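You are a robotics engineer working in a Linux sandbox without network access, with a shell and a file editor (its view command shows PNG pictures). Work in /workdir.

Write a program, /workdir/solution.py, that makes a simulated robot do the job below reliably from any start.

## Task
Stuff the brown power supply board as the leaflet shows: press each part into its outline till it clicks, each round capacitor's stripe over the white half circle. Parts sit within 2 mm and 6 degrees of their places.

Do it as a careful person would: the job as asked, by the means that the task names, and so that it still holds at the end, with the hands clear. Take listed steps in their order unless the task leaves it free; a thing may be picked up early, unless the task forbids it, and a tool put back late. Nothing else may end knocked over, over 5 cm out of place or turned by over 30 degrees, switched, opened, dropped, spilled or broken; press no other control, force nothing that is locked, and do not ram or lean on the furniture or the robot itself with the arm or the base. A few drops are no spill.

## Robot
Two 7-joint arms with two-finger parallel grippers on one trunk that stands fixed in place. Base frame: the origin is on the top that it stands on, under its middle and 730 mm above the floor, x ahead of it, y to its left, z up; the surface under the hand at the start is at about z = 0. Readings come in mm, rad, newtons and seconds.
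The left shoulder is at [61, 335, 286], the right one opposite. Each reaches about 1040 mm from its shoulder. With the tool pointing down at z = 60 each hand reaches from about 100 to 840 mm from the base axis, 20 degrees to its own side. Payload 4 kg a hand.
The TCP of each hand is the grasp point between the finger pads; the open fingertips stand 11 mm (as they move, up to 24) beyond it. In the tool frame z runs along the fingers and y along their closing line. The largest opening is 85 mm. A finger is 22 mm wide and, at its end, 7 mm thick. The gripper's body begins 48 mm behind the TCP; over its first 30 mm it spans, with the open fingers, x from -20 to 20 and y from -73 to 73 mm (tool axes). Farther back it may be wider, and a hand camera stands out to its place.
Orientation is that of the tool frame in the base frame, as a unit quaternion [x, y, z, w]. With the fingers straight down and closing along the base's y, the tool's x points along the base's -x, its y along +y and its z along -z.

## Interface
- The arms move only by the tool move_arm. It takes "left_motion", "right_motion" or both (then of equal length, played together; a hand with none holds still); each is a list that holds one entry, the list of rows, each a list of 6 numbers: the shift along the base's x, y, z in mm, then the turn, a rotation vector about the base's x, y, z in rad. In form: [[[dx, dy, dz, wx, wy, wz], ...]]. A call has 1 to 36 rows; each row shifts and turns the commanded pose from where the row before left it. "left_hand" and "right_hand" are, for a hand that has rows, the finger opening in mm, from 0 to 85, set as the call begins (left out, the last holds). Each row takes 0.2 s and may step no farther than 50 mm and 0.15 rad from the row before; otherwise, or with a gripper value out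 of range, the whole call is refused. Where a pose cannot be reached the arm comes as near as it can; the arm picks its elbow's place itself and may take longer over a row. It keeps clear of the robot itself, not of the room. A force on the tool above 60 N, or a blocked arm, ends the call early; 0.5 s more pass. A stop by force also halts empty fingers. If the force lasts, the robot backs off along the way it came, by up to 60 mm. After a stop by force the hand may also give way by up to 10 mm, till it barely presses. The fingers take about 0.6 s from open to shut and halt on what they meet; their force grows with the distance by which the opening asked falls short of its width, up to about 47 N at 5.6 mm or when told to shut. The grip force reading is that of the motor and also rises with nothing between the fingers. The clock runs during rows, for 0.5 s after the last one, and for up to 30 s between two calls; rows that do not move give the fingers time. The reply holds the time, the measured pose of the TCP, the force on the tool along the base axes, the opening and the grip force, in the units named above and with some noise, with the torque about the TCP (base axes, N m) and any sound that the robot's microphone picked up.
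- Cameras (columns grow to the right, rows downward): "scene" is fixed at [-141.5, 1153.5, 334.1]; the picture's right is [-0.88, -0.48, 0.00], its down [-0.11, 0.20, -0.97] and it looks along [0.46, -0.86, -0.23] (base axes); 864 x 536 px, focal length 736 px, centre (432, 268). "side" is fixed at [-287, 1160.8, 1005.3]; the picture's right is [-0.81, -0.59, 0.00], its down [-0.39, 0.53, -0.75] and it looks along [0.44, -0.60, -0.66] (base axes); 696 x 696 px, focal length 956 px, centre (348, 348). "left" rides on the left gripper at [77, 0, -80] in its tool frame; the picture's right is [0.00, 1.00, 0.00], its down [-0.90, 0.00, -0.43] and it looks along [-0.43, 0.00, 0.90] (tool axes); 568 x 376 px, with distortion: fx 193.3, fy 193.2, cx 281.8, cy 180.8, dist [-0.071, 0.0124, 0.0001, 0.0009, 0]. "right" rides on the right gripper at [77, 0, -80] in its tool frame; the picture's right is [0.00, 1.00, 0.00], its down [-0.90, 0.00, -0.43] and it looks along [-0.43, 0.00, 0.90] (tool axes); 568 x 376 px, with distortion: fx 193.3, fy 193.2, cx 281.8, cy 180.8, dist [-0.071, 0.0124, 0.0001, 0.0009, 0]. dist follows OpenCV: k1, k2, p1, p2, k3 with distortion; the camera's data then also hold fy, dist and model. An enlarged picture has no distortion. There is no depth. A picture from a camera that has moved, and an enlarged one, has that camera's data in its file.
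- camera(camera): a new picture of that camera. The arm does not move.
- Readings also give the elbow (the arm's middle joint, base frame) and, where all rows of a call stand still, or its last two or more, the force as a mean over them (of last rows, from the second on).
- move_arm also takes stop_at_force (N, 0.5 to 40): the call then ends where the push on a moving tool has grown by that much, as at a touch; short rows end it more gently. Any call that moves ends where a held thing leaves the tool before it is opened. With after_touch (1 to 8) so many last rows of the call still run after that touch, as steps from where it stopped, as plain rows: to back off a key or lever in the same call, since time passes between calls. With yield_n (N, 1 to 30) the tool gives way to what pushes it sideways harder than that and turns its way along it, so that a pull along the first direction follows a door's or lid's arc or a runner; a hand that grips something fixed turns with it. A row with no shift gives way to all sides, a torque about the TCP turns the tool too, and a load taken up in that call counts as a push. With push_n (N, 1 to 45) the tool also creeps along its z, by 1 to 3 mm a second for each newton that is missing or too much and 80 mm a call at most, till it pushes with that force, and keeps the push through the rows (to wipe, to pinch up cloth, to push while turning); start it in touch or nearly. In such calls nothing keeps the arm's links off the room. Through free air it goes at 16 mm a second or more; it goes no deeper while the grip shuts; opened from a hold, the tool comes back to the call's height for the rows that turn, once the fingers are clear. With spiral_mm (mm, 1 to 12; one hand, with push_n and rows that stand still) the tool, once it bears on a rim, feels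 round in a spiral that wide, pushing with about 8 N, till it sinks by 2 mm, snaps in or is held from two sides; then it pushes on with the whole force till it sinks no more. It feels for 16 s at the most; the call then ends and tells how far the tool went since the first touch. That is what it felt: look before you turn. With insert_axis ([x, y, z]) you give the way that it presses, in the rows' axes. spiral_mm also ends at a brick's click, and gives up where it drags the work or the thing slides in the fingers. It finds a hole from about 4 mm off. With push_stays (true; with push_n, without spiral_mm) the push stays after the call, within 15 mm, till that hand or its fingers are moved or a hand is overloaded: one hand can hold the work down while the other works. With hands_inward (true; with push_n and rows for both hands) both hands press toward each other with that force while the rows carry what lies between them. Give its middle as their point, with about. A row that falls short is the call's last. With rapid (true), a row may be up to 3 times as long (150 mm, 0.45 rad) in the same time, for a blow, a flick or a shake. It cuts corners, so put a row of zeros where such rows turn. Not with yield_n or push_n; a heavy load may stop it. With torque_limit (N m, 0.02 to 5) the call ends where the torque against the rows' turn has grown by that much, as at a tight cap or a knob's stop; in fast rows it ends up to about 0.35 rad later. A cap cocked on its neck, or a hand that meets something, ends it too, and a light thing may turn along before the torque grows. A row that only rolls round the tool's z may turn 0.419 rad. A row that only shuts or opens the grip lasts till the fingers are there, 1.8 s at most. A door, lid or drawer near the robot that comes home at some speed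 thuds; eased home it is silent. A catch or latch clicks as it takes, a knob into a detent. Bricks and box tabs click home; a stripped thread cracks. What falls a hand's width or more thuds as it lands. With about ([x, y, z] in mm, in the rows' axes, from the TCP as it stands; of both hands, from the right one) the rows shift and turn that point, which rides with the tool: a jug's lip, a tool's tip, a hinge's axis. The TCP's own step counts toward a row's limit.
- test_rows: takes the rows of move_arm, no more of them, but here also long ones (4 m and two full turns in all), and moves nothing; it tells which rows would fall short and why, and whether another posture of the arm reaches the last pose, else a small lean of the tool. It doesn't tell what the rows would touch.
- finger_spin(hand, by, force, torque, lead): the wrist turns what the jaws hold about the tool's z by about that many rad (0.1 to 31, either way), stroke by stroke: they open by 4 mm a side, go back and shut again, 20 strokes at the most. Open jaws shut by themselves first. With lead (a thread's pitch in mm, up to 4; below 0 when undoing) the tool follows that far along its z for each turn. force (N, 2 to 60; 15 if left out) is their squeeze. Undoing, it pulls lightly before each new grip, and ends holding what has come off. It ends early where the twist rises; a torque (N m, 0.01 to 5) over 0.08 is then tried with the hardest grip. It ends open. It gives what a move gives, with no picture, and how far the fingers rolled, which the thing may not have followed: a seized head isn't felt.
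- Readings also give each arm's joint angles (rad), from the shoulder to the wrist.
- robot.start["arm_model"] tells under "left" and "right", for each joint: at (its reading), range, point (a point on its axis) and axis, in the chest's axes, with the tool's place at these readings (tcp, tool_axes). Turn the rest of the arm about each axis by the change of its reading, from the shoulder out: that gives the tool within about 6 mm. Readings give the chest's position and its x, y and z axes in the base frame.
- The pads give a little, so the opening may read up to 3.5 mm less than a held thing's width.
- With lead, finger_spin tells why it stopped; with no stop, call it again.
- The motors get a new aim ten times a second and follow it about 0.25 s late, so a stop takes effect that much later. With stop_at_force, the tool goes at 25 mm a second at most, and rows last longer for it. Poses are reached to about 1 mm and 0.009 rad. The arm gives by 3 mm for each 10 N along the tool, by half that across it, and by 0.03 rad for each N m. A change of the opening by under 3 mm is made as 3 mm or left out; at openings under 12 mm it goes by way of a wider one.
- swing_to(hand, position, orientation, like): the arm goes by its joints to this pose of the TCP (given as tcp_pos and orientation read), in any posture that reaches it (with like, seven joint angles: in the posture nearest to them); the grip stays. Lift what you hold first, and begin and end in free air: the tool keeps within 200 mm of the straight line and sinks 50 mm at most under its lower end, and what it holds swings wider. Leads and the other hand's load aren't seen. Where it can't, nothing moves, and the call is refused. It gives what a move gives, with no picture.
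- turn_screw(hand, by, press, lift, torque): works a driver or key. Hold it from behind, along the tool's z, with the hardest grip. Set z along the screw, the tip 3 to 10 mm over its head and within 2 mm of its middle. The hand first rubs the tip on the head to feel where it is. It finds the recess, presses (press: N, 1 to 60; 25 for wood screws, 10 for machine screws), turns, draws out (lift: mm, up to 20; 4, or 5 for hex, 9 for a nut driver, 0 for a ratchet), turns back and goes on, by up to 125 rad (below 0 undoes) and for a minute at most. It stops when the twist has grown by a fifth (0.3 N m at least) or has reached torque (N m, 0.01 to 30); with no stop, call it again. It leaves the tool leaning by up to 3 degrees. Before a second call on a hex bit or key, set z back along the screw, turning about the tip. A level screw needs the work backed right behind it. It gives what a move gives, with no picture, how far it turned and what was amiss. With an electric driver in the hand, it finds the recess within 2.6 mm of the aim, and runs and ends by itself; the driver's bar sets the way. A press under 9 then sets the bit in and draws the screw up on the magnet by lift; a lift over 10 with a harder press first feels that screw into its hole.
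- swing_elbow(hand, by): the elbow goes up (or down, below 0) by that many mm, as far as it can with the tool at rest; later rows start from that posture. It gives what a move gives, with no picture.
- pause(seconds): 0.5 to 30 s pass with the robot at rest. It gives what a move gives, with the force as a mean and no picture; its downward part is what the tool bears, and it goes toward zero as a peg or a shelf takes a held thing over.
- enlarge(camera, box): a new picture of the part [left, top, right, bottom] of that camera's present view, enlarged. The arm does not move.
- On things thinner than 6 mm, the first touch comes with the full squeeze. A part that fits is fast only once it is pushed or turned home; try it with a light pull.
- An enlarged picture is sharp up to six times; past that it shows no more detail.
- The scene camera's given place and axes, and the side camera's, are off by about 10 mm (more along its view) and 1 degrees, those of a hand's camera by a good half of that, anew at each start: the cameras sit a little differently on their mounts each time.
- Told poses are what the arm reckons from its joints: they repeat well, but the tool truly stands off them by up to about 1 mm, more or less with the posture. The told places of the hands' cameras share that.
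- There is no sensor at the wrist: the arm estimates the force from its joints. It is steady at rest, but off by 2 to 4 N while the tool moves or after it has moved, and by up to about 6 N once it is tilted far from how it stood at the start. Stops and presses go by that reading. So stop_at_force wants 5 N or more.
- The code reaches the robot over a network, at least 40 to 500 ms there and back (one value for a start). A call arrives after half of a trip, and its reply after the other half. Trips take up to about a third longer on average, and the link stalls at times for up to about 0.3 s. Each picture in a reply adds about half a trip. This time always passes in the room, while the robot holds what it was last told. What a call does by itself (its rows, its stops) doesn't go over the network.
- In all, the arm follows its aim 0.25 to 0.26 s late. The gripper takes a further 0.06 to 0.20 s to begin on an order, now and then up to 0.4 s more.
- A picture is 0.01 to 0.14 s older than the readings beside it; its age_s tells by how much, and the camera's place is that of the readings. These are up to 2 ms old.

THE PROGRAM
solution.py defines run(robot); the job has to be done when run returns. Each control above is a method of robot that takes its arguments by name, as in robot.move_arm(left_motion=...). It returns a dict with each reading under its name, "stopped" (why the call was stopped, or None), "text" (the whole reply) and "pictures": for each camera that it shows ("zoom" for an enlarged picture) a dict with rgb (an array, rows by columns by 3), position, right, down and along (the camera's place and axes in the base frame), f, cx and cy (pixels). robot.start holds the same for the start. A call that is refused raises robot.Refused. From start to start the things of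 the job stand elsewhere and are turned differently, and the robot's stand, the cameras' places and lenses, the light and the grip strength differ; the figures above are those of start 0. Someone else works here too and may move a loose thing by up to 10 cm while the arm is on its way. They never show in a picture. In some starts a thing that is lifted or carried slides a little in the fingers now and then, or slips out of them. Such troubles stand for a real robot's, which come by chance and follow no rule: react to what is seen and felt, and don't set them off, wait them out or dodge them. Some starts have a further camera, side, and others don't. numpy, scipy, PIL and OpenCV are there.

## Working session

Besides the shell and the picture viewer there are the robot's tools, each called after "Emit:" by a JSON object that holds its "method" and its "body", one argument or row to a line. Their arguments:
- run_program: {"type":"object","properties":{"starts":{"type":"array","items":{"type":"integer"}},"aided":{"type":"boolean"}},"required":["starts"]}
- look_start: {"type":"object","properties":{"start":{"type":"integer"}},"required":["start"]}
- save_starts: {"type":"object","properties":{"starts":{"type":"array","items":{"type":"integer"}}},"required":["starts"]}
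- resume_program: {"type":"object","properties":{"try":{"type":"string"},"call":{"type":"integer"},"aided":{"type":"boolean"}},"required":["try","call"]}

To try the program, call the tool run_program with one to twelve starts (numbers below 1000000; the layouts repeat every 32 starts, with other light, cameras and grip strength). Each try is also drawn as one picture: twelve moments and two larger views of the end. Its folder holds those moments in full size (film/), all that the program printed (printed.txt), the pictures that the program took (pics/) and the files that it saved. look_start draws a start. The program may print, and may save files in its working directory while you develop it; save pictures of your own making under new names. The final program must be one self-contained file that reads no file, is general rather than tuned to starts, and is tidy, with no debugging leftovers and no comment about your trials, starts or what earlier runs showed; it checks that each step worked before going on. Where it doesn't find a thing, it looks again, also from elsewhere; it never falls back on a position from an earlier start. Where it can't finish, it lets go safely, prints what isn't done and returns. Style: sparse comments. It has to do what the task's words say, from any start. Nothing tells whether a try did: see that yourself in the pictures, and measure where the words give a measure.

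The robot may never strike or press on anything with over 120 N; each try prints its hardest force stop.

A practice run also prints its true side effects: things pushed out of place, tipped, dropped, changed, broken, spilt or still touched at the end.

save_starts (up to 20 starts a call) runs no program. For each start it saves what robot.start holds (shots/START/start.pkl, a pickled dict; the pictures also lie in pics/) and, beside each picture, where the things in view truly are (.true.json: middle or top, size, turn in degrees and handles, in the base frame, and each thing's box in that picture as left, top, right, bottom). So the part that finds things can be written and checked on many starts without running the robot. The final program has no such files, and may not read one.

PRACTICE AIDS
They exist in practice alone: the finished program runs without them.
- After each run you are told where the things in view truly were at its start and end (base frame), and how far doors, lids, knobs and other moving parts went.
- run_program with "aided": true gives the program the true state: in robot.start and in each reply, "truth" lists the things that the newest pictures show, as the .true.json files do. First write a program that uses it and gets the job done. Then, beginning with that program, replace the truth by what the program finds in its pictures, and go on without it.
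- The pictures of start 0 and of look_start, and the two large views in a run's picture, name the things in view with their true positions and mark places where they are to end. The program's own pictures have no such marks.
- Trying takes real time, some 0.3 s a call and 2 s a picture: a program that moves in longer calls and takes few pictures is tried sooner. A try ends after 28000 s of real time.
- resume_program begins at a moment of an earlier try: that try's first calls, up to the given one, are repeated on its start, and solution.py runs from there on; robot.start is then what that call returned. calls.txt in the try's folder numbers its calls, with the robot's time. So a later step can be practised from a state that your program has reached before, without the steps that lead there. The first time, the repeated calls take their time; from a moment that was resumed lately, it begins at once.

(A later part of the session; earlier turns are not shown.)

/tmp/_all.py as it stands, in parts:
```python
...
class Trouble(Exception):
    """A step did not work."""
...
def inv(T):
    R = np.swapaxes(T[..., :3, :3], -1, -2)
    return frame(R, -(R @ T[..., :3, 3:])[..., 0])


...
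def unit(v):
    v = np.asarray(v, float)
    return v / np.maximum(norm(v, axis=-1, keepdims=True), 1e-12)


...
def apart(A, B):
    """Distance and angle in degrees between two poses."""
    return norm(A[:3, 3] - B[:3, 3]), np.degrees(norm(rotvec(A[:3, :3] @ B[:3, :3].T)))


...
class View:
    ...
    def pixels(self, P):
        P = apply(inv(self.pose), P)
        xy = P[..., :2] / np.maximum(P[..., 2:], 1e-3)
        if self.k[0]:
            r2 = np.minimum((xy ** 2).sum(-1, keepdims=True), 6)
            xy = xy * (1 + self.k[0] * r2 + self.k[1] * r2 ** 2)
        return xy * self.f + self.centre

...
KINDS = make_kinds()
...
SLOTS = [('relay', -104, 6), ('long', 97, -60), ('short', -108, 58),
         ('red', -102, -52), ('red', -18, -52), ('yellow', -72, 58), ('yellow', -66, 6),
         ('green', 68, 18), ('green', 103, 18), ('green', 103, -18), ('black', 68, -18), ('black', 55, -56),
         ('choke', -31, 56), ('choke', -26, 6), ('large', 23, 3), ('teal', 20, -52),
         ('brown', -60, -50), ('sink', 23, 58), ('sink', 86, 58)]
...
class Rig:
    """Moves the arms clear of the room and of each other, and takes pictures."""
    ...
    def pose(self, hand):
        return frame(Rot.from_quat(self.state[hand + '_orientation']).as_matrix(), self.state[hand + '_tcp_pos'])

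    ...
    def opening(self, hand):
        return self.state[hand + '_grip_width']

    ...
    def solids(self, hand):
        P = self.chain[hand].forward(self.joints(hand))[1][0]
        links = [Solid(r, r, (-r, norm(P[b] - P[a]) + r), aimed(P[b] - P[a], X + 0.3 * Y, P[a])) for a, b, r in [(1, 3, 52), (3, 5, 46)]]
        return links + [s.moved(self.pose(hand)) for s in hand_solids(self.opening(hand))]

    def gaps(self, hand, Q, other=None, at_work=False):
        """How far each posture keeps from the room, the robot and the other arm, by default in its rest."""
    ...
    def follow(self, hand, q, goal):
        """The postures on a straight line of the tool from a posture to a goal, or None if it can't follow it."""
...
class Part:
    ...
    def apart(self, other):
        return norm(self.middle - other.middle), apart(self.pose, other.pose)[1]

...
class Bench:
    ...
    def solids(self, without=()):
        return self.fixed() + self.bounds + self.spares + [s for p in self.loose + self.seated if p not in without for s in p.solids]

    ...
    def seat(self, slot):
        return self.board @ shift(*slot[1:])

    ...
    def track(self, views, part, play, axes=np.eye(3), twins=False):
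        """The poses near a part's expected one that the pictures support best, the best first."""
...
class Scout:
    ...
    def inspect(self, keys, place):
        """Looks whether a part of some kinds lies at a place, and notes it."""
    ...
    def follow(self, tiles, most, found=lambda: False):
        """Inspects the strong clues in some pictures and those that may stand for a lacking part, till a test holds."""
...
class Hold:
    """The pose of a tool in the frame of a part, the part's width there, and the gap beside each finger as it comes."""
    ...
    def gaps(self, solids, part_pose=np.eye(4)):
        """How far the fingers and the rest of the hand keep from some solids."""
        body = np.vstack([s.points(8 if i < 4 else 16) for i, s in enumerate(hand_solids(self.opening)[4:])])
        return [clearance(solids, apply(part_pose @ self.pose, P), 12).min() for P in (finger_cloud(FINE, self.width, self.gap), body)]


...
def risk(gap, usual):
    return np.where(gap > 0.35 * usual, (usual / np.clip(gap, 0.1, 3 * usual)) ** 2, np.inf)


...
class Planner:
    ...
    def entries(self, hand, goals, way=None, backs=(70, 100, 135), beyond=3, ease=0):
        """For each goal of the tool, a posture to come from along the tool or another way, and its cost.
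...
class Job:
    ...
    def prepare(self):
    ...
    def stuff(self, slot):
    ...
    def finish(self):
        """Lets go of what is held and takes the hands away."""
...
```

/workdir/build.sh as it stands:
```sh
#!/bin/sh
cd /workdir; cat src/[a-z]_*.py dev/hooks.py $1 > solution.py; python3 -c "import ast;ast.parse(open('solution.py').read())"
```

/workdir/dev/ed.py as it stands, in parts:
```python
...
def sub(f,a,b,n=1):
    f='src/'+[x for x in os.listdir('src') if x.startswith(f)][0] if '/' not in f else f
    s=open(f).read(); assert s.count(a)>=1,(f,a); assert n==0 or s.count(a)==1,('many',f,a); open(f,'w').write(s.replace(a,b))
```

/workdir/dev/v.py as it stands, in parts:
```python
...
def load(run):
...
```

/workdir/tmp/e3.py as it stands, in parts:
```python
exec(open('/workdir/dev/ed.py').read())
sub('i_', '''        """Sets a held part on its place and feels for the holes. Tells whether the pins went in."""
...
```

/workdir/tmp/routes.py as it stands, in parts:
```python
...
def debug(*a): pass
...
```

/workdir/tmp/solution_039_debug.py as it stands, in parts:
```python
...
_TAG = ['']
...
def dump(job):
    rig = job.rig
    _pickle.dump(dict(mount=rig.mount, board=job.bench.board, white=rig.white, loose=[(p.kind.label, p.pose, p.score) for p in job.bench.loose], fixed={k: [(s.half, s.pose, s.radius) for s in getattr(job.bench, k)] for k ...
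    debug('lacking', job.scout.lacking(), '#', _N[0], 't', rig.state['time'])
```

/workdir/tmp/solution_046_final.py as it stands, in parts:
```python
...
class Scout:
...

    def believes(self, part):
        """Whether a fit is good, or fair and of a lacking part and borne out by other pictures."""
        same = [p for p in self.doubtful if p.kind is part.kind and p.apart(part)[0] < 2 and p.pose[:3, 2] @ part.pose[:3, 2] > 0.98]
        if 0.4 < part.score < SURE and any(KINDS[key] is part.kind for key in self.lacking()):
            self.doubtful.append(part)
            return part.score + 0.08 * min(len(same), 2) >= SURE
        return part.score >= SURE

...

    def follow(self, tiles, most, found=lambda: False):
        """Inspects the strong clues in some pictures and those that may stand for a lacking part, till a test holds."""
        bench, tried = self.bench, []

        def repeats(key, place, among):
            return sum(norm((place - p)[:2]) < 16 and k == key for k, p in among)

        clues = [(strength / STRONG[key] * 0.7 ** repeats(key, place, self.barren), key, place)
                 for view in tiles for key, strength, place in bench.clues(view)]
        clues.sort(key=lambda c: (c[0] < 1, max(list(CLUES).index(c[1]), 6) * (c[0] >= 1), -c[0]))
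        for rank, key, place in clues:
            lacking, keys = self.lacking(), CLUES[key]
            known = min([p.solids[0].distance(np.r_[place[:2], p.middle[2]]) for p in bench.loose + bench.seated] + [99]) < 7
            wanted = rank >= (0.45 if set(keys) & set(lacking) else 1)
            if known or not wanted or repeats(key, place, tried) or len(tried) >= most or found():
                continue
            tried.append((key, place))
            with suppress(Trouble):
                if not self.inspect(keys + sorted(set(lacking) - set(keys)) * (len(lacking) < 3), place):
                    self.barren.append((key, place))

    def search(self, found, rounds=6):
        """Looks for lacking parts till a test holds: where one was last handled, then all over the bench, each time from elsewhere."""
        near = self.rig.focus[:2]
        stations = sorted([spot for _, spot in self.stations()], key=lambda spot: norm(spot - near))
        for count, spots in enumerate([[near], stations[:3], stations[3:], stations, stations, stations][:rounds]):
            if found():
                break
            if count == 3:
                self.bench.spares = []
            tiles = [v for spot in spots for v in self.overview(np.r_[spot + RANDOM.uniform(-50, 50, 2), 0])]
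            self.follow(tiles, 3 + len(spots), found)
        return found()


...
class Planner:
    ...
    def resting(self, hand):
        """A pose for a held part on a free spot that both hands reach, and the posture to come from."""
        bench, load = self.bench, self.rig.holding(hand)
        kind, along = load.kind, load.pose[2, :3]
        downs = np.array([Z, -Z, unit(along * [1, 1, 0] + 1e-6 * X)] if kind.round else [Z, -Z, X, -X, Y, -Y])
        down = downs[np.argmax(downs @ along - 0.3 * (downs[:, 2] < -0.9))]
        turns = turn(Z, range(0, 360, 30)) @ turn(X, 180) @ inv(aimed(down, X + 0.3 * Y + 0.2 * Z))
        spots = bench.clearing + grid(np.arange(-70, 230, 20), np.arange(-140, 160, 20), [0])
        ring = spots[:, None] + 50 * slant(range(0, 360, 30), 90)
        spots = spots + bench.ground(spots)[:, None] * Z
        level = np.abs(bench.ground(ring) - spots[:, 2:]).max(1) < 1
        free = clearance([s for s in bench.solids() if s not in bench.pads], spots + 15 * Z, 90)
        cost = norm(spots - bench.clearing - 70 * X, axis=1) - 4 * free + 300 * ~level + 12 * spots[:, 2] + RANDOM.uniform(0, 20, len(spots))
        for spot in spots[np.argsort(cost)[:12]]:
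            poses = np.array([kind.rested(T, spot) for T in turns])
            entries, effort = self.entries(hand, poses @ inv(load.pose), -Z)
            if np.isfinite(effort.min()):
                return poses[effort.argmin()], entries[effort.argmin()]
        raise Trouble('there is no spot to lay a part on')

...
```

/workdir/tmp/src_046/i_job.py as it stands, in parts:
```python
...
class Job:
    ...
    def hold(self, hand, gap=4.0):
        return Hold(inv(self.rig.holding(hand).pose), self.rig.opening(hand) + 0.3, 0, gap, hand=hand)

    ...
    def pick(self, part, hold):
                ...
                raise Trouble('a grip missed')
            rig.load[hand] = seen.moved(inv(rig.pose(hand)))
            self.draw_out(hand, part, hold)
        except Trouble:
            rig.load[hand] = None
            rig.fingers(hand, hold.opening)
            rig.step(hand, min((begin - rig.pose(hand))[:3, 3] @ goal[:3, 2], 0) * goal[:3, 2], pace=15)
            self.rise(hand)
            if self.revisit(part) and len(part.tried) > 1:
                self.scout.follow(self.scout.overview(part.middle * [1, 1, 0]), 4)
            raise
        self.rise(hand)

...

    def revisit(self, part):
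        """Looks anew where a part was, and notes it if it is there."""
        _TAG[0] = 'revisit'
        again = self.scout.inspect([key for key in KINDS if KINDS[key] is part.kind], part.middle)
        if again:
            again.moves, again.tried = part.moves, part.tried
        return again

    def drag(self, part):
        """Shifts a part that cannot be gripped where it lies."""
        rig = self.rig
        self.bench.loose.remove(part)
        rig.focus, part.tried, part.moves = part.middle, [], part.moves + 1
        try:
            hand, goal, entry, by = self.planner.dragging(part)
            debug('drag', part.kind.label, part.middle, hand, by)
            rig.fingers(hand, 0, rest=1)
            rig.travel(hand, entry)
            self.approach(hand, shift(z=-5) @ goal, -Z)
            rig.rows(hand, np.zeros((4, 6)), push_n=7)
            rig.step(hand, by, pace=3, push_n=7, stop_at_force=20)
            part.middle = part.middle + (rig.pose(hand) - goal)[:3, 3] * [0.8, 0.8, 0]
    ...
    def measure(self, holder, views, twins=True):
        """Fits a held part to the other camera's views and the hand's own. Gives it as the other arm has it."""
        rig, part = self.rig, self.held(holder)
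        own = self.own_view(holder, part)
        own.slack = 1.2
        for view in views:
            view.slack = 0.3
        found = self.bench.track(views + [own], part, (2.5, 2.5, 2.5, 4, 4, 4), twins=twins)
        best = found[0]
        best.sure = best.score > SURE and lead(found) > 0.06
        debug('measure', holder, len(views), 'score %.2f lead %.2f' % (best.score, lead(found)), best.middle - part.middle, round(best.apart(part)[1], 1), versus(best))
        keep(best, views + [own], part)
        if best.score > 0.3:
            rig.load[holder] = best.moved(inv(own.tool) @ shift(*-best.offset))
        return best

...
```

```bash
cd /workdir && cat dev/ed.py && python3 - <<'E'
exec(open('/workdir/dev/ed.py').read())
sub('h','''        downs = np.array([Z, -Z, unit(along * [1, 1, 0] + 1e-6 * X)] if kind.round else [Z, -Z, X, -X, Y, -Y])
''','''        # A round capacitor that is held by its end is set down askew, so that it lies down.
        side = unit((along - 0.05 * load.pose[0, :3]) * [1, 1, 0])
        downs = unit([side, side + 0.9 * Z, side - 0.9 * Z] if kind.round else [Z, -Z, X, -X, Y, -Y])
''')
sub('h','''            entries, effort = self.entries(hand, poses @ inv(load.pose), -Z)
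            if np.isfinite''','''            entries, effort = self.entries(hand, poses @ inv(load.pose), -Z)
            effort += [min(risk(hold.gaps(bench.solids(), T)[1], 12), 50) for T in poses]
            if np.isfinite''')
sub('h','''        kind, along = load.kind, load.pose[2, :3]
''','''        kind, along, hold = load.kind, load.pose[2, :3], Hold(inv(load.pose), self.rig.opening(hand), 0)
''')
sub('i','''        best = found[0]
        best.sure''','''        best = max(found, key=lambda p: p.score + 0.06 * (p.apart(part)[1] < 20))
        best.sure''')
sub('i','''    def revisit(self, part):
        """Looks anew where a part was, and notes it if it is there."""
        _TAG[0] = 'revisit'
        again = self.scout.inspect([key for key in KINDS if KINDS[key] is part.kind], part.middle)
        if again:
            again.moves, again.tried = part.moves, part.tried
        return again

''','')
s=open('src/i_job.py').read().replace('self.revisit(','self.scout.revisit('); open('src/i_job.py','w').write(s)
sub('g','''    def believes(self, part):''','''    def revisit(self, part):
        """Looks anew where a part was, and notes it if it is there."""
        _TAG[0] = 'revisit'
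        again = self.inspect([key for key in KINDS if KINDS[key] is part.kind], part.middle)
        if again:
            again.moves, again.tried = part.moves, part.tried
        return again

    def recheck(self, tiles):
        """Revisits the loose parts that some pictures don't show where they were noted."""
        bench = self.bench
        for part in list(bench.loose):
            views = [v for v in tiles if (abs(v.pixels(part.middle) / v.rgb.shape[1::-1] - 0.5) < 0.45).all()]
            scores = [bench.track([v], part, (0.4, 0.4, 0.4, 1, 1, 1))[0].score for v in views]
            if part in bench.loose and max(scores, default=1) < 0.35:
                debug('stale', part.kind.label, part.middle, np.round(scores, 2))
                bench.loose.remove(part)
                with suppress(Trouble):
                    self.revisit(part)

    def believes(self, part):''')
sub('g','''    def follow(self, tiles, most, found=lambda: False):''','''    def follow(self, tiles, most, found=lambda: False, margin=7):''')
sub('g','''for p in bench.loose + bench.seated] + [99]) < 7''','''for p in bench.loose + bench.seated] + [99]) < margin''')
sub('g','''            self.follow(tiles, 3 + len(spots), found)''','''            self.recheck(tiles)
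            self.follow(tiles, 3 + len(spots), found, margin=7 if count < 3 else 3)''')
E
git diff --stat 2>/dev/null | tail -1; diff -r src tmp/src_046 | head -90
```

```text
import os
os.chdir('/workdir')
def sub(f,a,b,n=1):
    f='src/'+[x for x in os.listdir('src') if x.startswith(f)][0] if '/' not in f else f
    s=open(f).read(); assert s.count(a)>=1,(f,a); assert n==0 or s.count(a)==1,('many',f,a); open(f,'w').write(s.replace(a,b))
diff -r src/g_scout.py tmp/src_046/g_scout.py
109,128d108
<     def revisit(self, part):
<         """Looks anew where a part was, and notes it if it is there."""
<         _TAG[0] = 'revisit'
<         again = self.inspect([key for key in KINDS if KINDS[key] is part.kind], part.middle)
<         if again:
<             again.moves, again.tried = part.moves, part.tried
<         return again
< 
<     def recheck(self, tiles):
<         """Revisits the loose parts that some pictures don't show where they were noted."""
<         bench = self.bench
<         for part in list(bench.loose):
<             views = [v for v in tiles if (abs(v.pixels(part.middle) / v.rgb.shape[1::-1] - 0.5) < 0.45).all()]
<             scores = [bench.track([v], part, (0.4, 0.4, 0.4, 1, 1, 1))[0].score for v in views]
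<             if part in bench.loose and max(scores, default=1) < 0.35:
<                 debug('stale', part.kind.label, part.middle, np.round(scores, 2))
<                 bench.loose.remove(part)
<                 with suppress(Trouble):
<                     self.revisit(part)
< 
141c121
<     def follow(self, tiles, most, found=lambda: False, margin=7):
---
>     def follow(self, tiles, most, found=lambda: False):
153c133
<             known = min([p.solids[0].distance(np.r_[place[:2], p.middle[2]]) for p in bench.loose + bench.seated] + [99]) < margin
---
>             known = min([p.solids[0].distance(np.r_[place[:2], p.middle[2]]) for p in bench.loose + bench.seated] + [99]) < 7
177,178c157
<             self.recheck(tiles)
<             self.follow(tiles, 3 + len(spots), found, margin=7 if count < 3 else 3)
---
>             self.follow(tiles, 3 + len(spots), found)
diff -r src/h_holds.py tmp/src_046/h_holds.py
261,264c261,262
<         kind, along, hold = load.kind, load.pose[2, :3], Hold(inv(load.pose), self.rig.opening(hand), 0)
<         # A round capacitor that is held by its end is set down askew, so that it lies down.
<         side = unit((along - 0.05 * load.pose[0, :3]) * [1, 1, 0])
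<         downs = unit([side, side + 0.9 * Z, side - 0.9 * Z] if kind.round else [Z, -Z, X, -X, Y, -Y])
---
>         kind, along = load.kind, load.pose[2, :3]
>         downs = np.array([Z, -Z, unit(along * [1, 1, 0] + 1e-6 * X)] if kind.round else [Z, -Z, X, -X, Y, -Y])
276d273
<             effort += [min(risk(hold.gaps(bench.solids(), T)[1], 12), 50) for T in poses]
diff -r src/i_job.py tmp/src_046/i_job.py
101c101
<             if self.scout.revisit(part) and len(part.tried) > 1:
---
>             if self.revisit(part) and len(part.tried) > 1:
136a137,144
>     def revisit(self, part):
>         """Looks anew where a part was, and notes it if it is there."""
>         _TAG[0] = 'revisit'
>         again = self.scout.inspect([key for key in KINDS if KINDS[key] is part.kind], part.middle)
>         if again:
>             again.moves, again.tried = part.moves, part.tried
>         return again
> 
153c161
<             self.scout.revisit(part)
---
>             self.revisit(part)
166c174
<         self.scout.revisit(part)
---
>         self.revisit(part)
176c184
<         best = max(found, key=lambda p: p.score + 0.06 * (p.apart(part)[1] < 20))
---
>         best = found[0]
315c323
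<             if not self.scout.revisit(part) and seen.score > SURE:
---
>             if not self.revisit(part) and seen.score > SURE:
```

```bash
cd /workdir && cat > tmp/force_down.py <<'E'


def run(robot):
    job = Job(Rig(robot))
    job.prepare(); dump(job)
    real, done = job.insert, set()
    def insert(hand, seat):
        key = tuple(np.sort(abs(seat[:3, 3].round())))
        if key not in done:
            done.add(key)
            raise Trouble('forced')
        return real(hand, seat)
    job.insert = insert
    try:
        for i in (16, 7, 10, 1, 3):
            job.stuff(SLOTS[i])
    except Exception as trouble:
        debug('EXC', __import__('traceback').format_exc())
    job.finish()
    print(len(job.bench.seated))
E
./build.sh tmp/force_down.py
```

```text
(no output)
```

Emit:
{"method": "run_program", "body": {
  "starts": [3201,39,7]
}}

```text
start 3201: the program ran to its end; ended at 2055 s after 966 calls; force stops 0; side effects: none; picture: runs/047_start3201/film.png
truly, at the start (base frame, mm): short white header middle [255.0, 101.0, 5.0], turned 55.0 degrees; long cream header middle [179.0, 575.0, 5.0], turned 140.0 degrees; blue relay middle [490.0, 660.0, 8.0], turned 18.0 degrees; yellow block capacitor middle [94.0, -16.0, 6.0], turned -31.0 degrees; yellow block capacitor middle [173.0, 382.0, 6.0], turned -105.0 degrees; red dipped capacitor middle [429.0, 268.0, 6.0], turned -5.0 degrees; red dipped capacitor middle [573.0, 545.0, 6.0], turned -171.0 degrees; black round capacitor middle [172.0, 227.0, 6.0], turned 39.0 degrees; black round capacitor middle [427.0, 55.0, 6.0], turned 152.0 degrees; green round capacitor middle [451.0, 428.0, 8.0], turned 108.0 degrees; green round capacitor middle [188.0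, 514.0, 8.0], turned 61.0 degrees; green round capacitor middle [534.0, -124.0, 8.0], turned 158.0 degrees; copper line choke middle [476.0, 400.0, 9.0], turned -76.0 degrees; copper line choke middle [438.0, 168.0, 9.0], turned 61.0 degrees; small teal transformer middle [518.0, -62.0, 10.0], turned 72.0 degrees; large yellow transformer middle [362.0, -175.0, 17.0], turned -111.0 degrees
truly, at the end (base frame, mm): short white header middle [255.0, 101.0, 5.0], turned 55.0 degrees; long cream header middle [261.0, 213.0, 34.0], turned 89.0 degrees; blue relay middle [490.0, 660.0, 8.0], turned 18.0 degrees; yellow block capacitor middle [94.0, -16.0, 6.0], turned -31.0 degrees; yellow block capacitor middle [173.0, 382.0, 6.0], turned -105.0 degrees; red dipped capacitor middle [429.0, 268.0, 6.0], turned -5.0 degrees; red dipped capacitor middle [269.0, 412.0, 37.0], turned 90.0 degrees; black round capacitor middle [303.0, 242.0, 38.0], turned -92.0 degrees; black round capacitor middle [344.0, -45.0, 20.0], turned 7.0 degrees; green round capacitor middle [451.0, 428.0, 8.0], turned 108.0 degrees; green round capacitor middle [356.0, 74.0, 8.0], turned -145.0 degrees; green round capacitor middle [339.0, 242.0, 41.0], turned -90.0 degrees; copper line choke middle [476.0, 400.0, 9.0], turned -76.0 degrees; copper line choke middle [438.0, 168.0, 9.0], turned 61.0 degrees; small teal transformer middle [518.0, -62.0, 10.0], turned 72.0 degrees; large yellow transformer middle [362.0, -175.0, 17.0], turned -111.0 degrees
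5

start 39: the program ran to its end; ended at 1834 s after 952 calls; force stops 0; side effects: none; picture: runs/047_start39/film.png
truly, at the start (base frame, mm): short white header middle [83.0, -3.0, 5.0], turned 93.0 degrees; long cream header middle [123.0, 645.0, 5.0], turned -170.0 degrees; blue relay middle [451.0, 550.0, 10.0], turned -85.0 degrees; yellow block capacitor middle [342.0, 242.0, 6.0], turned -8.0 degrees; yellow block capacitor middle [94.0, 591.0, 6.0], turned 31.0 degrees; red dipped capacitor middle [412.0, 752.0, 6.0], turned -47.0 degrees; red dipped capacitor middle [489.0, 509.0, 6.0], turned 55.0 degrees; black round capacitor middle [489.0, 177.0, 6.0], turned 44.0 degrees; black round capacitor middle [198.0, 239.0, 6.0], turned 72.0 degrees; green round capacitor middle [504.0, 753.0, 8.0], turned -75.0 degrees; green round capacitor middle [145.0, 582.0, 8.0], turned 23.0 degrees; green round capacitor middle [426.0, 201.0, 8.0], turned 138.0 degrees; copper line choke middle [346.0, 749.0, 9.0], turned -14.0 degrees; copper line choke middle [185.0, 476.0, 9.0], turned 120.0 degrees; small teal transformer middle [340.0, 129.0, 10.0], turned 106.0 degrees; large yellow transformer middle [167.0, 300.0, 17.0], turned 113.0 degrees
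truly, at the end (base frame, mm): short white header middle [83.0, -3.0, 5.0], turned 93.0 degrees; long cream header middle [261.0, 313.0, 34.0], turned -90.0 degrees; blue relay middle [451.0, 550.0, 10.0], turned -85.0 degrees; yellow block capacitor middle [342.0, 242.0, 6.0], turned -8.0 degrees; yellow block capacitor middle [94.0, 591.0, 6.0], turned 31.0 degrees; red dipped capacitor middle [269.0, 512.0, 37.0], turned -90.0 degrees; red dipped capacitor middle [489.0, 509.0, 6.0], turned 55.0 degrees; black round capacitor middle [303.0, 342.0, 38.0], turned -91.0 degrees; black round capacitor middle [212.0, 282.0, 6.0], turned 162.0 degrees; green round capacitor middle [536.0, 103.0, 8.0], turned 171.0 degrees; green round capacitor middle [339.0, 342.0, 41.0], turned -90.0 degrees; green round capacitor middle [426.0, 201.0, 8.0], turned 138.0 degrees; copper line choke middle [346.0, 749.0, 9.0], turned -14.0 degrees; copper line choke middle [185.0, 476.0, 9.0], turned 120.0 degrees; small teal transformer middle [340.0, 129.0, 10.0], turned 106.0 degrees; large yellow transformer middle [167.0, 300.0, 17.0], turned 113.0 degrees
5

start 7: the program ran to its end; ended at 1784 s after 854 calls; force stops 0; side effects: none; picture: runs/047_start7/film.png
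truly, at the start (base frame, mm): short white header middle [83.0, -3.0, 5.0], turned 93.0 degrees; long cream header middle [123.0, 645.0, 5.0], turned -170.0 degrees; blue relay middle [451.0, 550.0, 10.0], turned -85.0 degrees; yellow block capacitor middle [342.0, 242.0, 6.0], turned -8.0 degrees; yellow block capacitor middle [94.0, 591.0, 6.0], turned 31.0 degrees; red dipped capacitor middle [412.0, 752.0, 6.0], turned -47.0 degrees; red dipped capacitor middle [489.0, 509.0, 6.0], turned 55.0 degrees; black round capacitor middle [489.0, 177.0, 6.0], turned 44.0 degrees; black round capacitor middle [198.0, 239.0, 6.0], turned 72.0 degrees; green round capacitor middle [504.0, 753.0, 8.0], turned -75.0 degrees; green round capacitor middle [145.0, 582.0, 8.0], turned 23.0 degrees; green round capacitor middle [426.0, 201.0, 8.0], turned 138.0 degrees; copper line choke middle [346.0, 749.0, 9.0], turned -14.0 degrees; copper line choke middle [185.0, 476.0, 9.0], turned 120.0 degrees; small teal transformer middle [340.0, 129.0, 10.0], turned 106.0 degrees; large yellow transformer middle [167.0, 300.0, 17.0], turned 113.0 degrees
truly, at the end (base frame, mm): short white header middle [83.0, -3.0, 5.0], turned 93.0 degrees; long cream header middle [261.0, 313.0, 34.0], turned -91.0 degrees; blue relay middle [451.0, 550.0, 10.0], turned -85.0 degrees; yellow block capacitor middle [342.0, 242.0, 6.0], turned -8.0 degrees; yellow block capacitor middle [94.0, 591.0, 6.0], turned 31.0 degrees; red dipped capacitor middle [269.0, 512.0, 37.0], turned -90.0 degrees; red dipped capacitor middle [489.0, 509.0, 6.0], turned 55.0 degrees; black round capacitor middle [544.0, 107.0, 6.0], turned 16.0 degrees; black round capacitor middle [303.0, 342.0, 38.0],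 turned -90.0 degrees; green round capacitor middle [339.0, 342.0, 41.0], turned -89.0 degrees; green round capacitor middle [145.0, 582.0, 8.0], turned 23.0 degrees; green round capacitor middle [397.0, 165.0, 8.0], turned -25.0 degrees; copper line choke middle [346.0, 749.0, 9.0], turned -14.0 degrees; copper line choke middle [185.0, 476.0, 9.0], turned 120.0 degrees; small teal transformer middle [340.0, 129.0, 10.0], turned 106.0 degrees; large yellow transformer middle [167.0, 300.0, 17.0], turned 113.0 degrees
5
```

```bash
cd /workdir && for s in 3201 39 7; do echo "-- $s"; grep -E "^==|TROUBLE|inspect revisit|stale|EXC" runs/047_start$s/log.txt | cut -c1-170; grep -A2 "forced" runs/047_start$s/log.txt | grep approach; done
```

```text
-- 3201
== ('brown', -60, -50) 749 brown [262.47  39.46  12.63] left give cost 1.3 w 25.1 gap 4.5 [0. 1. 0.] down [ 0.  0. -1.]
TROUBLE 820 forced
inspect revisit ['brown'] [360.    69.61  22.26] brown score 0.97 lead 0.20 3 [361.91  56.91  12.56] [ 0.78 -0.63  0.  ] 857
== ('brown', -60, -50) 857 brown [361.91  56.91  12.56] left give cost 1.4 w 25.0 gap 4.5 [0.63 0.78 0.  ] down [-0. -0. -1.]
== ('green', 68, 18) 975 green [187.55 511.5    8.06] left give cost 2.4 w 16.1 gap 2.5 [ 0.01 -1.    0.  ] down [-0.12 -0.23 -0.97]
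TROUBLE 1048 forced
inspect revisit ['green'] [360.    69.61  14.3 ] green score 0.88 lead 0.17 3 [354.56  75.99   8.12] [-0.23  0.97  0.01] 1100
== ('green', 68, 18) 1100 green [ 536.29 -125.23    8.03] right give cost 1.4 w 16.0 gap 4.5 [-0.01  1.    0.  ] down [-0. -0. -1.]
== ('black', 68, -18) 1192 black [429.68  54.18   6.32] left give cost 1.9 w 12.6 gap 4.5 [-0.01  1.    0.  ] down [-0. -0. -1.]
TROUBLE 1216 a part slipped out
stale red [429.2  265.34   5.92] [0.28]
inspect revisit ['red'] [429.2  265.34   5.92] red score 0.95 lead 0.25 3 [429.31 265.32   5.9 ] [-0.02  1.   -0.01] 1247
== ('black', 68, -18) 1315 black [170.01 225.14   6.34] right give cost 1.9 w 12.6 gap 4.5 [ 0. -1.  0.] down [-0.  0. -1.]
TROUBLE 1375 forced
inspect revisit ['black'] [400.   -70.39  23.94] black score 1.01 lead 0.26 3 [396.54 -65.61  21.61] [ 0.36  0.93 -0.02] 1414
== ('black', 68, -18) 1414 black [411.45  67.23   6.27] left give cost 2.1 w 12.6 gap 4.5 [0.05 1.   0.  ] down [-0. -0. -1.]
TROUBLE 1486 the right arm was stopped: stopped (right hand): the held thing left the tool; the commanded pose is now the measured one
== ('black', 68, -18) 1526 black [396.54 -65.61  21.61] left give cost 1.9 w 12.4 gap 4.5 [ 0.93 -0.36  0.  ] down [ 0. -0. -1.]
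== ('long', 97, -60) 1646 long [179.68 575.53   5.08] left give cost 1.9 w 30.0 gap 4.5 [-1.  0.  0.] down [-0.01 -0.01 -1.  ]
TROUBLE 1717 forced
inspect revisit ['long'] [440.    69.61  10.07] long score 1.04 lead 0.29 3 [430.22  75.64   5.03] [-0.  1. -0.] 1761
== ('long', 97, -60) 1761 long [430.22  75.64   5.03] left give cost 1.8 w 30.0 gap 4.5 [1. 0. 0.] down [ 0. -0. -1.]
== ('red', -102, -52) 1858 red [572.61 546.44   5.84] left give cost 2.5 w 22.8 gap 4.5 [-1.  0.  0.] down [ 0.   -0.02 -1.  ]
TROUBLE 1927 forced
inspect revisit ['red'] [440.    69.61  13.75] red score 1.08 lead 0.25 3 [426.85  84.79   5.73] [ 0.  1. -0.] 1966
== ('red', -102, -52) 1966 red [426.85  84.79   5.73] right give cost 2.4 w 22.8 gap 4.5 [1. 0. 0.] down [-0. -0. -1.]
approach right [ 0.84  0.03 -4.44] 0.43 [ 0.1 -1.6  2.3] True
approach right [ 0.63 -0.52 -3.46] 0.49 [ 0.1 -1.1  1.9] True
approach left [-0.16 -0.74 -7.11] 0.35 [1.7 1.2 0.3] True
approach right [-0.4  -0.36 -4.16] 0.33 [0.2 0.1 1.4] True
approach right [ 0.87 -1.14 -3.68] 0.22 [-0.7  0.8  1.2] True
-- 39
== ('brown', -60, -50) 535 brown [515.95  86.67  12.53] right give cost 1.7 w 25.1 gap 2.5 [ 0.01 -1.    0.  ] down [ 0. -0. -1.]
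TROUBLE 591 forced
inspect revisit ['brown'] [540.   109.62  22.31] brown score 0.98 lead 0.24 3 [530.75 101.27  12.57] [-0.44  0.9  -0.  ] 635
== ('brown', -60, -50) 635 brown [530.75 101.27  12.57] right give cost 1.4 w 24.9 gap 4.5 [0.9  0.44 0.  ] down [ 0.17  0.2  -0.97]
TROUBLE 665 the right arm was stopped: stopped (right hand): the held thing left the tool; the commanded pose is now the measured one
stale green [426.76 199.86   8.03] [0.33]
inspect revisit ['green'] [426.76 199.86   8.03] green score 1.08 lead 0.20 3 [426.64 200.01   8.04] [ 1.  0. -0.] 698
== ('brown', -60, -50) 724 brown [416.67  32.18  25.58] right give cost 1.2 w 24.9 gap 4.5 [-0.88  0.47  0.  ] down [ 0. -0. -1.]
== ('green', 68, 18) 826 green [503.49 754.28   8.06] left give cost 1.7 w 16.1 gap 4.5 [-0.02  1.    0.  ] down [ 0.  0. -1.]
TROUBLE 894 forced
inspect revisit ['green'] [540.   109.62  14.3 ] green score 1.08 lead 0.42 3 [534.3  100.13   8.08] [ 0.59 -0.81 -0.  ] 942
== ('green', 68, 18) 942 green [142.88 580.29   8.01] left give cost 1.8 w 16.0 gap 4.5 [ 0.02 -1.    0.  ] down [-0.  0. -1.]
== ('black', 68, -18) 1039 black [486.29 175.31   6.31] left give cost 2.2 w 12.6 gap 4.5 [ 0.02 -1.    0.  ] down [-0.  0. -1.]
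TROUBLE 1099 forced
inspect revisit ['black'] [260.   169.62  11.27] black score 0.98 lead 0.35 3 [264.91 167.25   6.32] [ 0.55 -0.83 -0.  ] 1148
== ('black', 68, -18) 1148 black [196.32 236.79   6.41] right give cost 2.4 w 12.6 gap 4.5 [ 0.02 -1.    0.  ] down [-0.  0. -1.]
TROUBLE 1169 a part slipped out
== ('black', 68, -18) 1196 black [264.91 167.25   6.32] right give cost 2.2 w 12.4 gap 4.5 [-0.83 -0.55  0.  ] down [-0. -0. -1.]
== ('long', 97, -60) 1294 long [122.91 646.16   5.09] left give cost 1.9 w 30.0 gap 4.5 [-1.  0.  0.] down [ 0.   -0.01 -1.  ]
TROUBLE 1364 forced
inspect revisit ['long'] [260.   189.62  10.07] long score 1.09 lead 0.30 3 [259.62 198.43   5.09] [-0.   -1.   -0.01] 1415
== ('long', 97, -60) 1415 long [259.62 198.43   5.09] right give cost 2.7 w 30.0 gap 4.5 [-1.  0. -0.] down [ 0.    0.01 -1.  ]
== ('red', -102, -52) 1500 red [410.06 749.62   5.84] left move cost 4.2 w 22.8 gap 4.5 [1. 0. 0.] down [-0.    0.01 -1.  ]
inspect revisit ['red'] [420.    49.62  18.7 ] red score 1.05 lead 0.23 3 [420.3   50.05  18.9 ] [-0.01  1.    0.02] 1560
== ('red', -102, -52) 1562 red [420.3   50.05  18.9 ] right give cost 2.1 w 22.8 gap 4.5 [1. 0. 0.] down [-0.02  0.01 -1.  ]
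TROUBLE 1622 forced
inspect revisit ['red'] [260.   169.62  13.75] red score 0.66 lead 0.09 3 [277.03 173.74   5.5 ] [ 0.    0.94 -0.33] 1675
== ('red', -102, -52) 1675 red [277.03 173.74   5.5 ] right give cost 2.0 w 22.8 gap 4.5 [-1.  0.  0.] down [-0.32 -0.07 -0.94]
TROUBLE 1704 the right arm was stopped: stopped (right hand): the held thing left the tool; the commanded pose is now the measured one
== ('red', -102, -52) 1740 red [154.39 148.31   5.8 ] right give cost 1.8 w 22.8 gap 4.5 [1. 0. 0.] down [-0.01  0.01 -1.  ]
approach left [-0.42 -0.43 -4.38] 0.53 [ 1.5 -0.9  2.6] True
approach right [-0.35  0.61 -4.76] 0.26 [ 0.5 -0.2  0.1] True
approach right [ 0.21  0.33 -4.25] 0.34 [ 0.1 -1.4 -0.1] True
approach right [ 0.04 -0.05 -4.56] 0.36 [-1.1 -1.3  0.1] True
approach left [ 0.07 -0.17 -4.36] 0.07 [0.4 0.8 0.6] True
-- 7
== ('brown', -60, -50) 626 brown [517.52  87.02  12.64] right give cost 1.9 w 25.1 gap 2.5 [-0.01 -1.    0.  ] down [ 0. -0. -1.]
TROUBLE 684 forced
inspect revisit ['brown'] [540.   110.31  22.33] brown score 0.89 lead 0.19 3 [538.49  98.    12.62] [-0.36  0.93 -0.  ] 736
== ('brown', -60, -50) 736 brown [538.49  98.    12.62] right give cost 1.2 w 24.8 gap 4.5 [0.93 0.36 0.  ] down [ 0. -0. -1.]
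== ('green', 68, 18) 845 green [428.49 199.94   8.03] right give cost 1.4 w 16.1 gap 4.5 [-0.02  1.    0.  ] down [-0. -0. -1.]
TROUBLE 910 forced
inspect revisit ['green'] [400.   170.31  14.29] green score 0.91 lead 0.21 3 [396.02 162.9    8.  ] [-0.19  0.98 -0.  ] 964
== ('green', 68, 18) 964 green [503.94 755.9    8.05] left give cost 1.7 w 16.0 gap 4.5 [-0.01  1.    0.  ] down [ 0.  0. -1.]
== ('black', 68, -18) 1070 black [487.79 175.57   6.36] left give cost 2.2 w 12.6 gap 4.5 [ 0.03 -1.   -0.  ] down [-0.  0. -1.]
TROUBLE 1135 forced
inspect revisit ['black'] [540.   110.31  10.92] black score 0.93 lead 0.19 3 [545.02 104.96   6.22] [ 0.82  0.57 -0.  ] 1182
== ('black', 68, -18) 1182 black [197.63 237.7    6.41] right give cost 2.3 w 12.6 gap 4.5 [ 0. -1. -0.] down [-0.  0. -1.]
== ('long', 97, -60) 1278 long [123.31 647.31   5.13] left give cost 1.9 w 30.0 gap 4.5 [-1.  0.  0.] down [ 0.   -0.02 -1.  ]
TROUBLE 1351 forced
inspect revisit ['long'] [480.   170.31  10.07] long score 1.05 lead 0.41 3 [482.79 158.99   5.05] [0.   1.   0.01] 1397
== ('long', 97, -60) 1397 long [482.79 158.99   5.05] left give cost 1.9 w 30.0 gap 4.5 [1. 0. 0.] down [ 0.   -0.01 -1.  ]
== ('red', -102, -52) 1499 red [410.11 751.23   5.84] left move cost 4.2 w 22.8 gap 4.5 [1. 0. 0.] down [ 0.02  0.02 -1.  ]
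inspect revisit ['red'] [480.   170.31   5.7 ] red score 0.89 lead 0.25 3 [481.72 170.42   5.94] [-0.01  1.    0.03] 1554
== ('red', -102, -52) 1556 red [481.72 170.42   5.94] right give cost 1.9 w 22.8 gap 4.5 [1. 0. 0.] down [-0.03 -0.01 -1.  ]
TROUBLE 1622 forced
inspect revisit ['red'] [260.   170.31  13.75] red score 0.87 lead 0.17 3 [277.51 165.66   5.84] [-0.01  1.    0.01] 1674
== ('red', -102, -52) 1674 red [277.51 165.66   5.84] right give cost 1.9 w 22.8 gap 4.5 [1. 0. 0.] down [ 0.01 -0.01 -1.  ]
approach left [-0.2  -0.08 -4.08] 0.76 [ 2.5 -0.4  0.4] True
approach left [ 0.5   0.14 -4.05] 0.15 [2.1 0.2 0.4] True
approach right [-0.    0.09 -4.68] 0.2 [2.1 0.5 2.8] True
approach right [ 0.18 -0.48 -3.88] 0.28 [-0.2 -0.3  7.8] False
approach left [-0.08 -0.08 -4.66] 0.27 [ 0.5  0.3 -2.3] True
```

```bash
cd /workdir && python3 dev/final.py solution.py && python3 -m pyflakes solution.py 2>/dev/null; grep -nE "debug|_TAG|trace\(|record\(|keep\(|\.label|open\(" solution.py; wc -l solution.py; diff solution.py tmp/solution_046_final.py | grep -c '^[<>]'; cp solution.py tmp/solution_048_final.py; cp -r src tmp/src_048
```

```text
2183 lines, longest 145
2183 solution.py
49
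```

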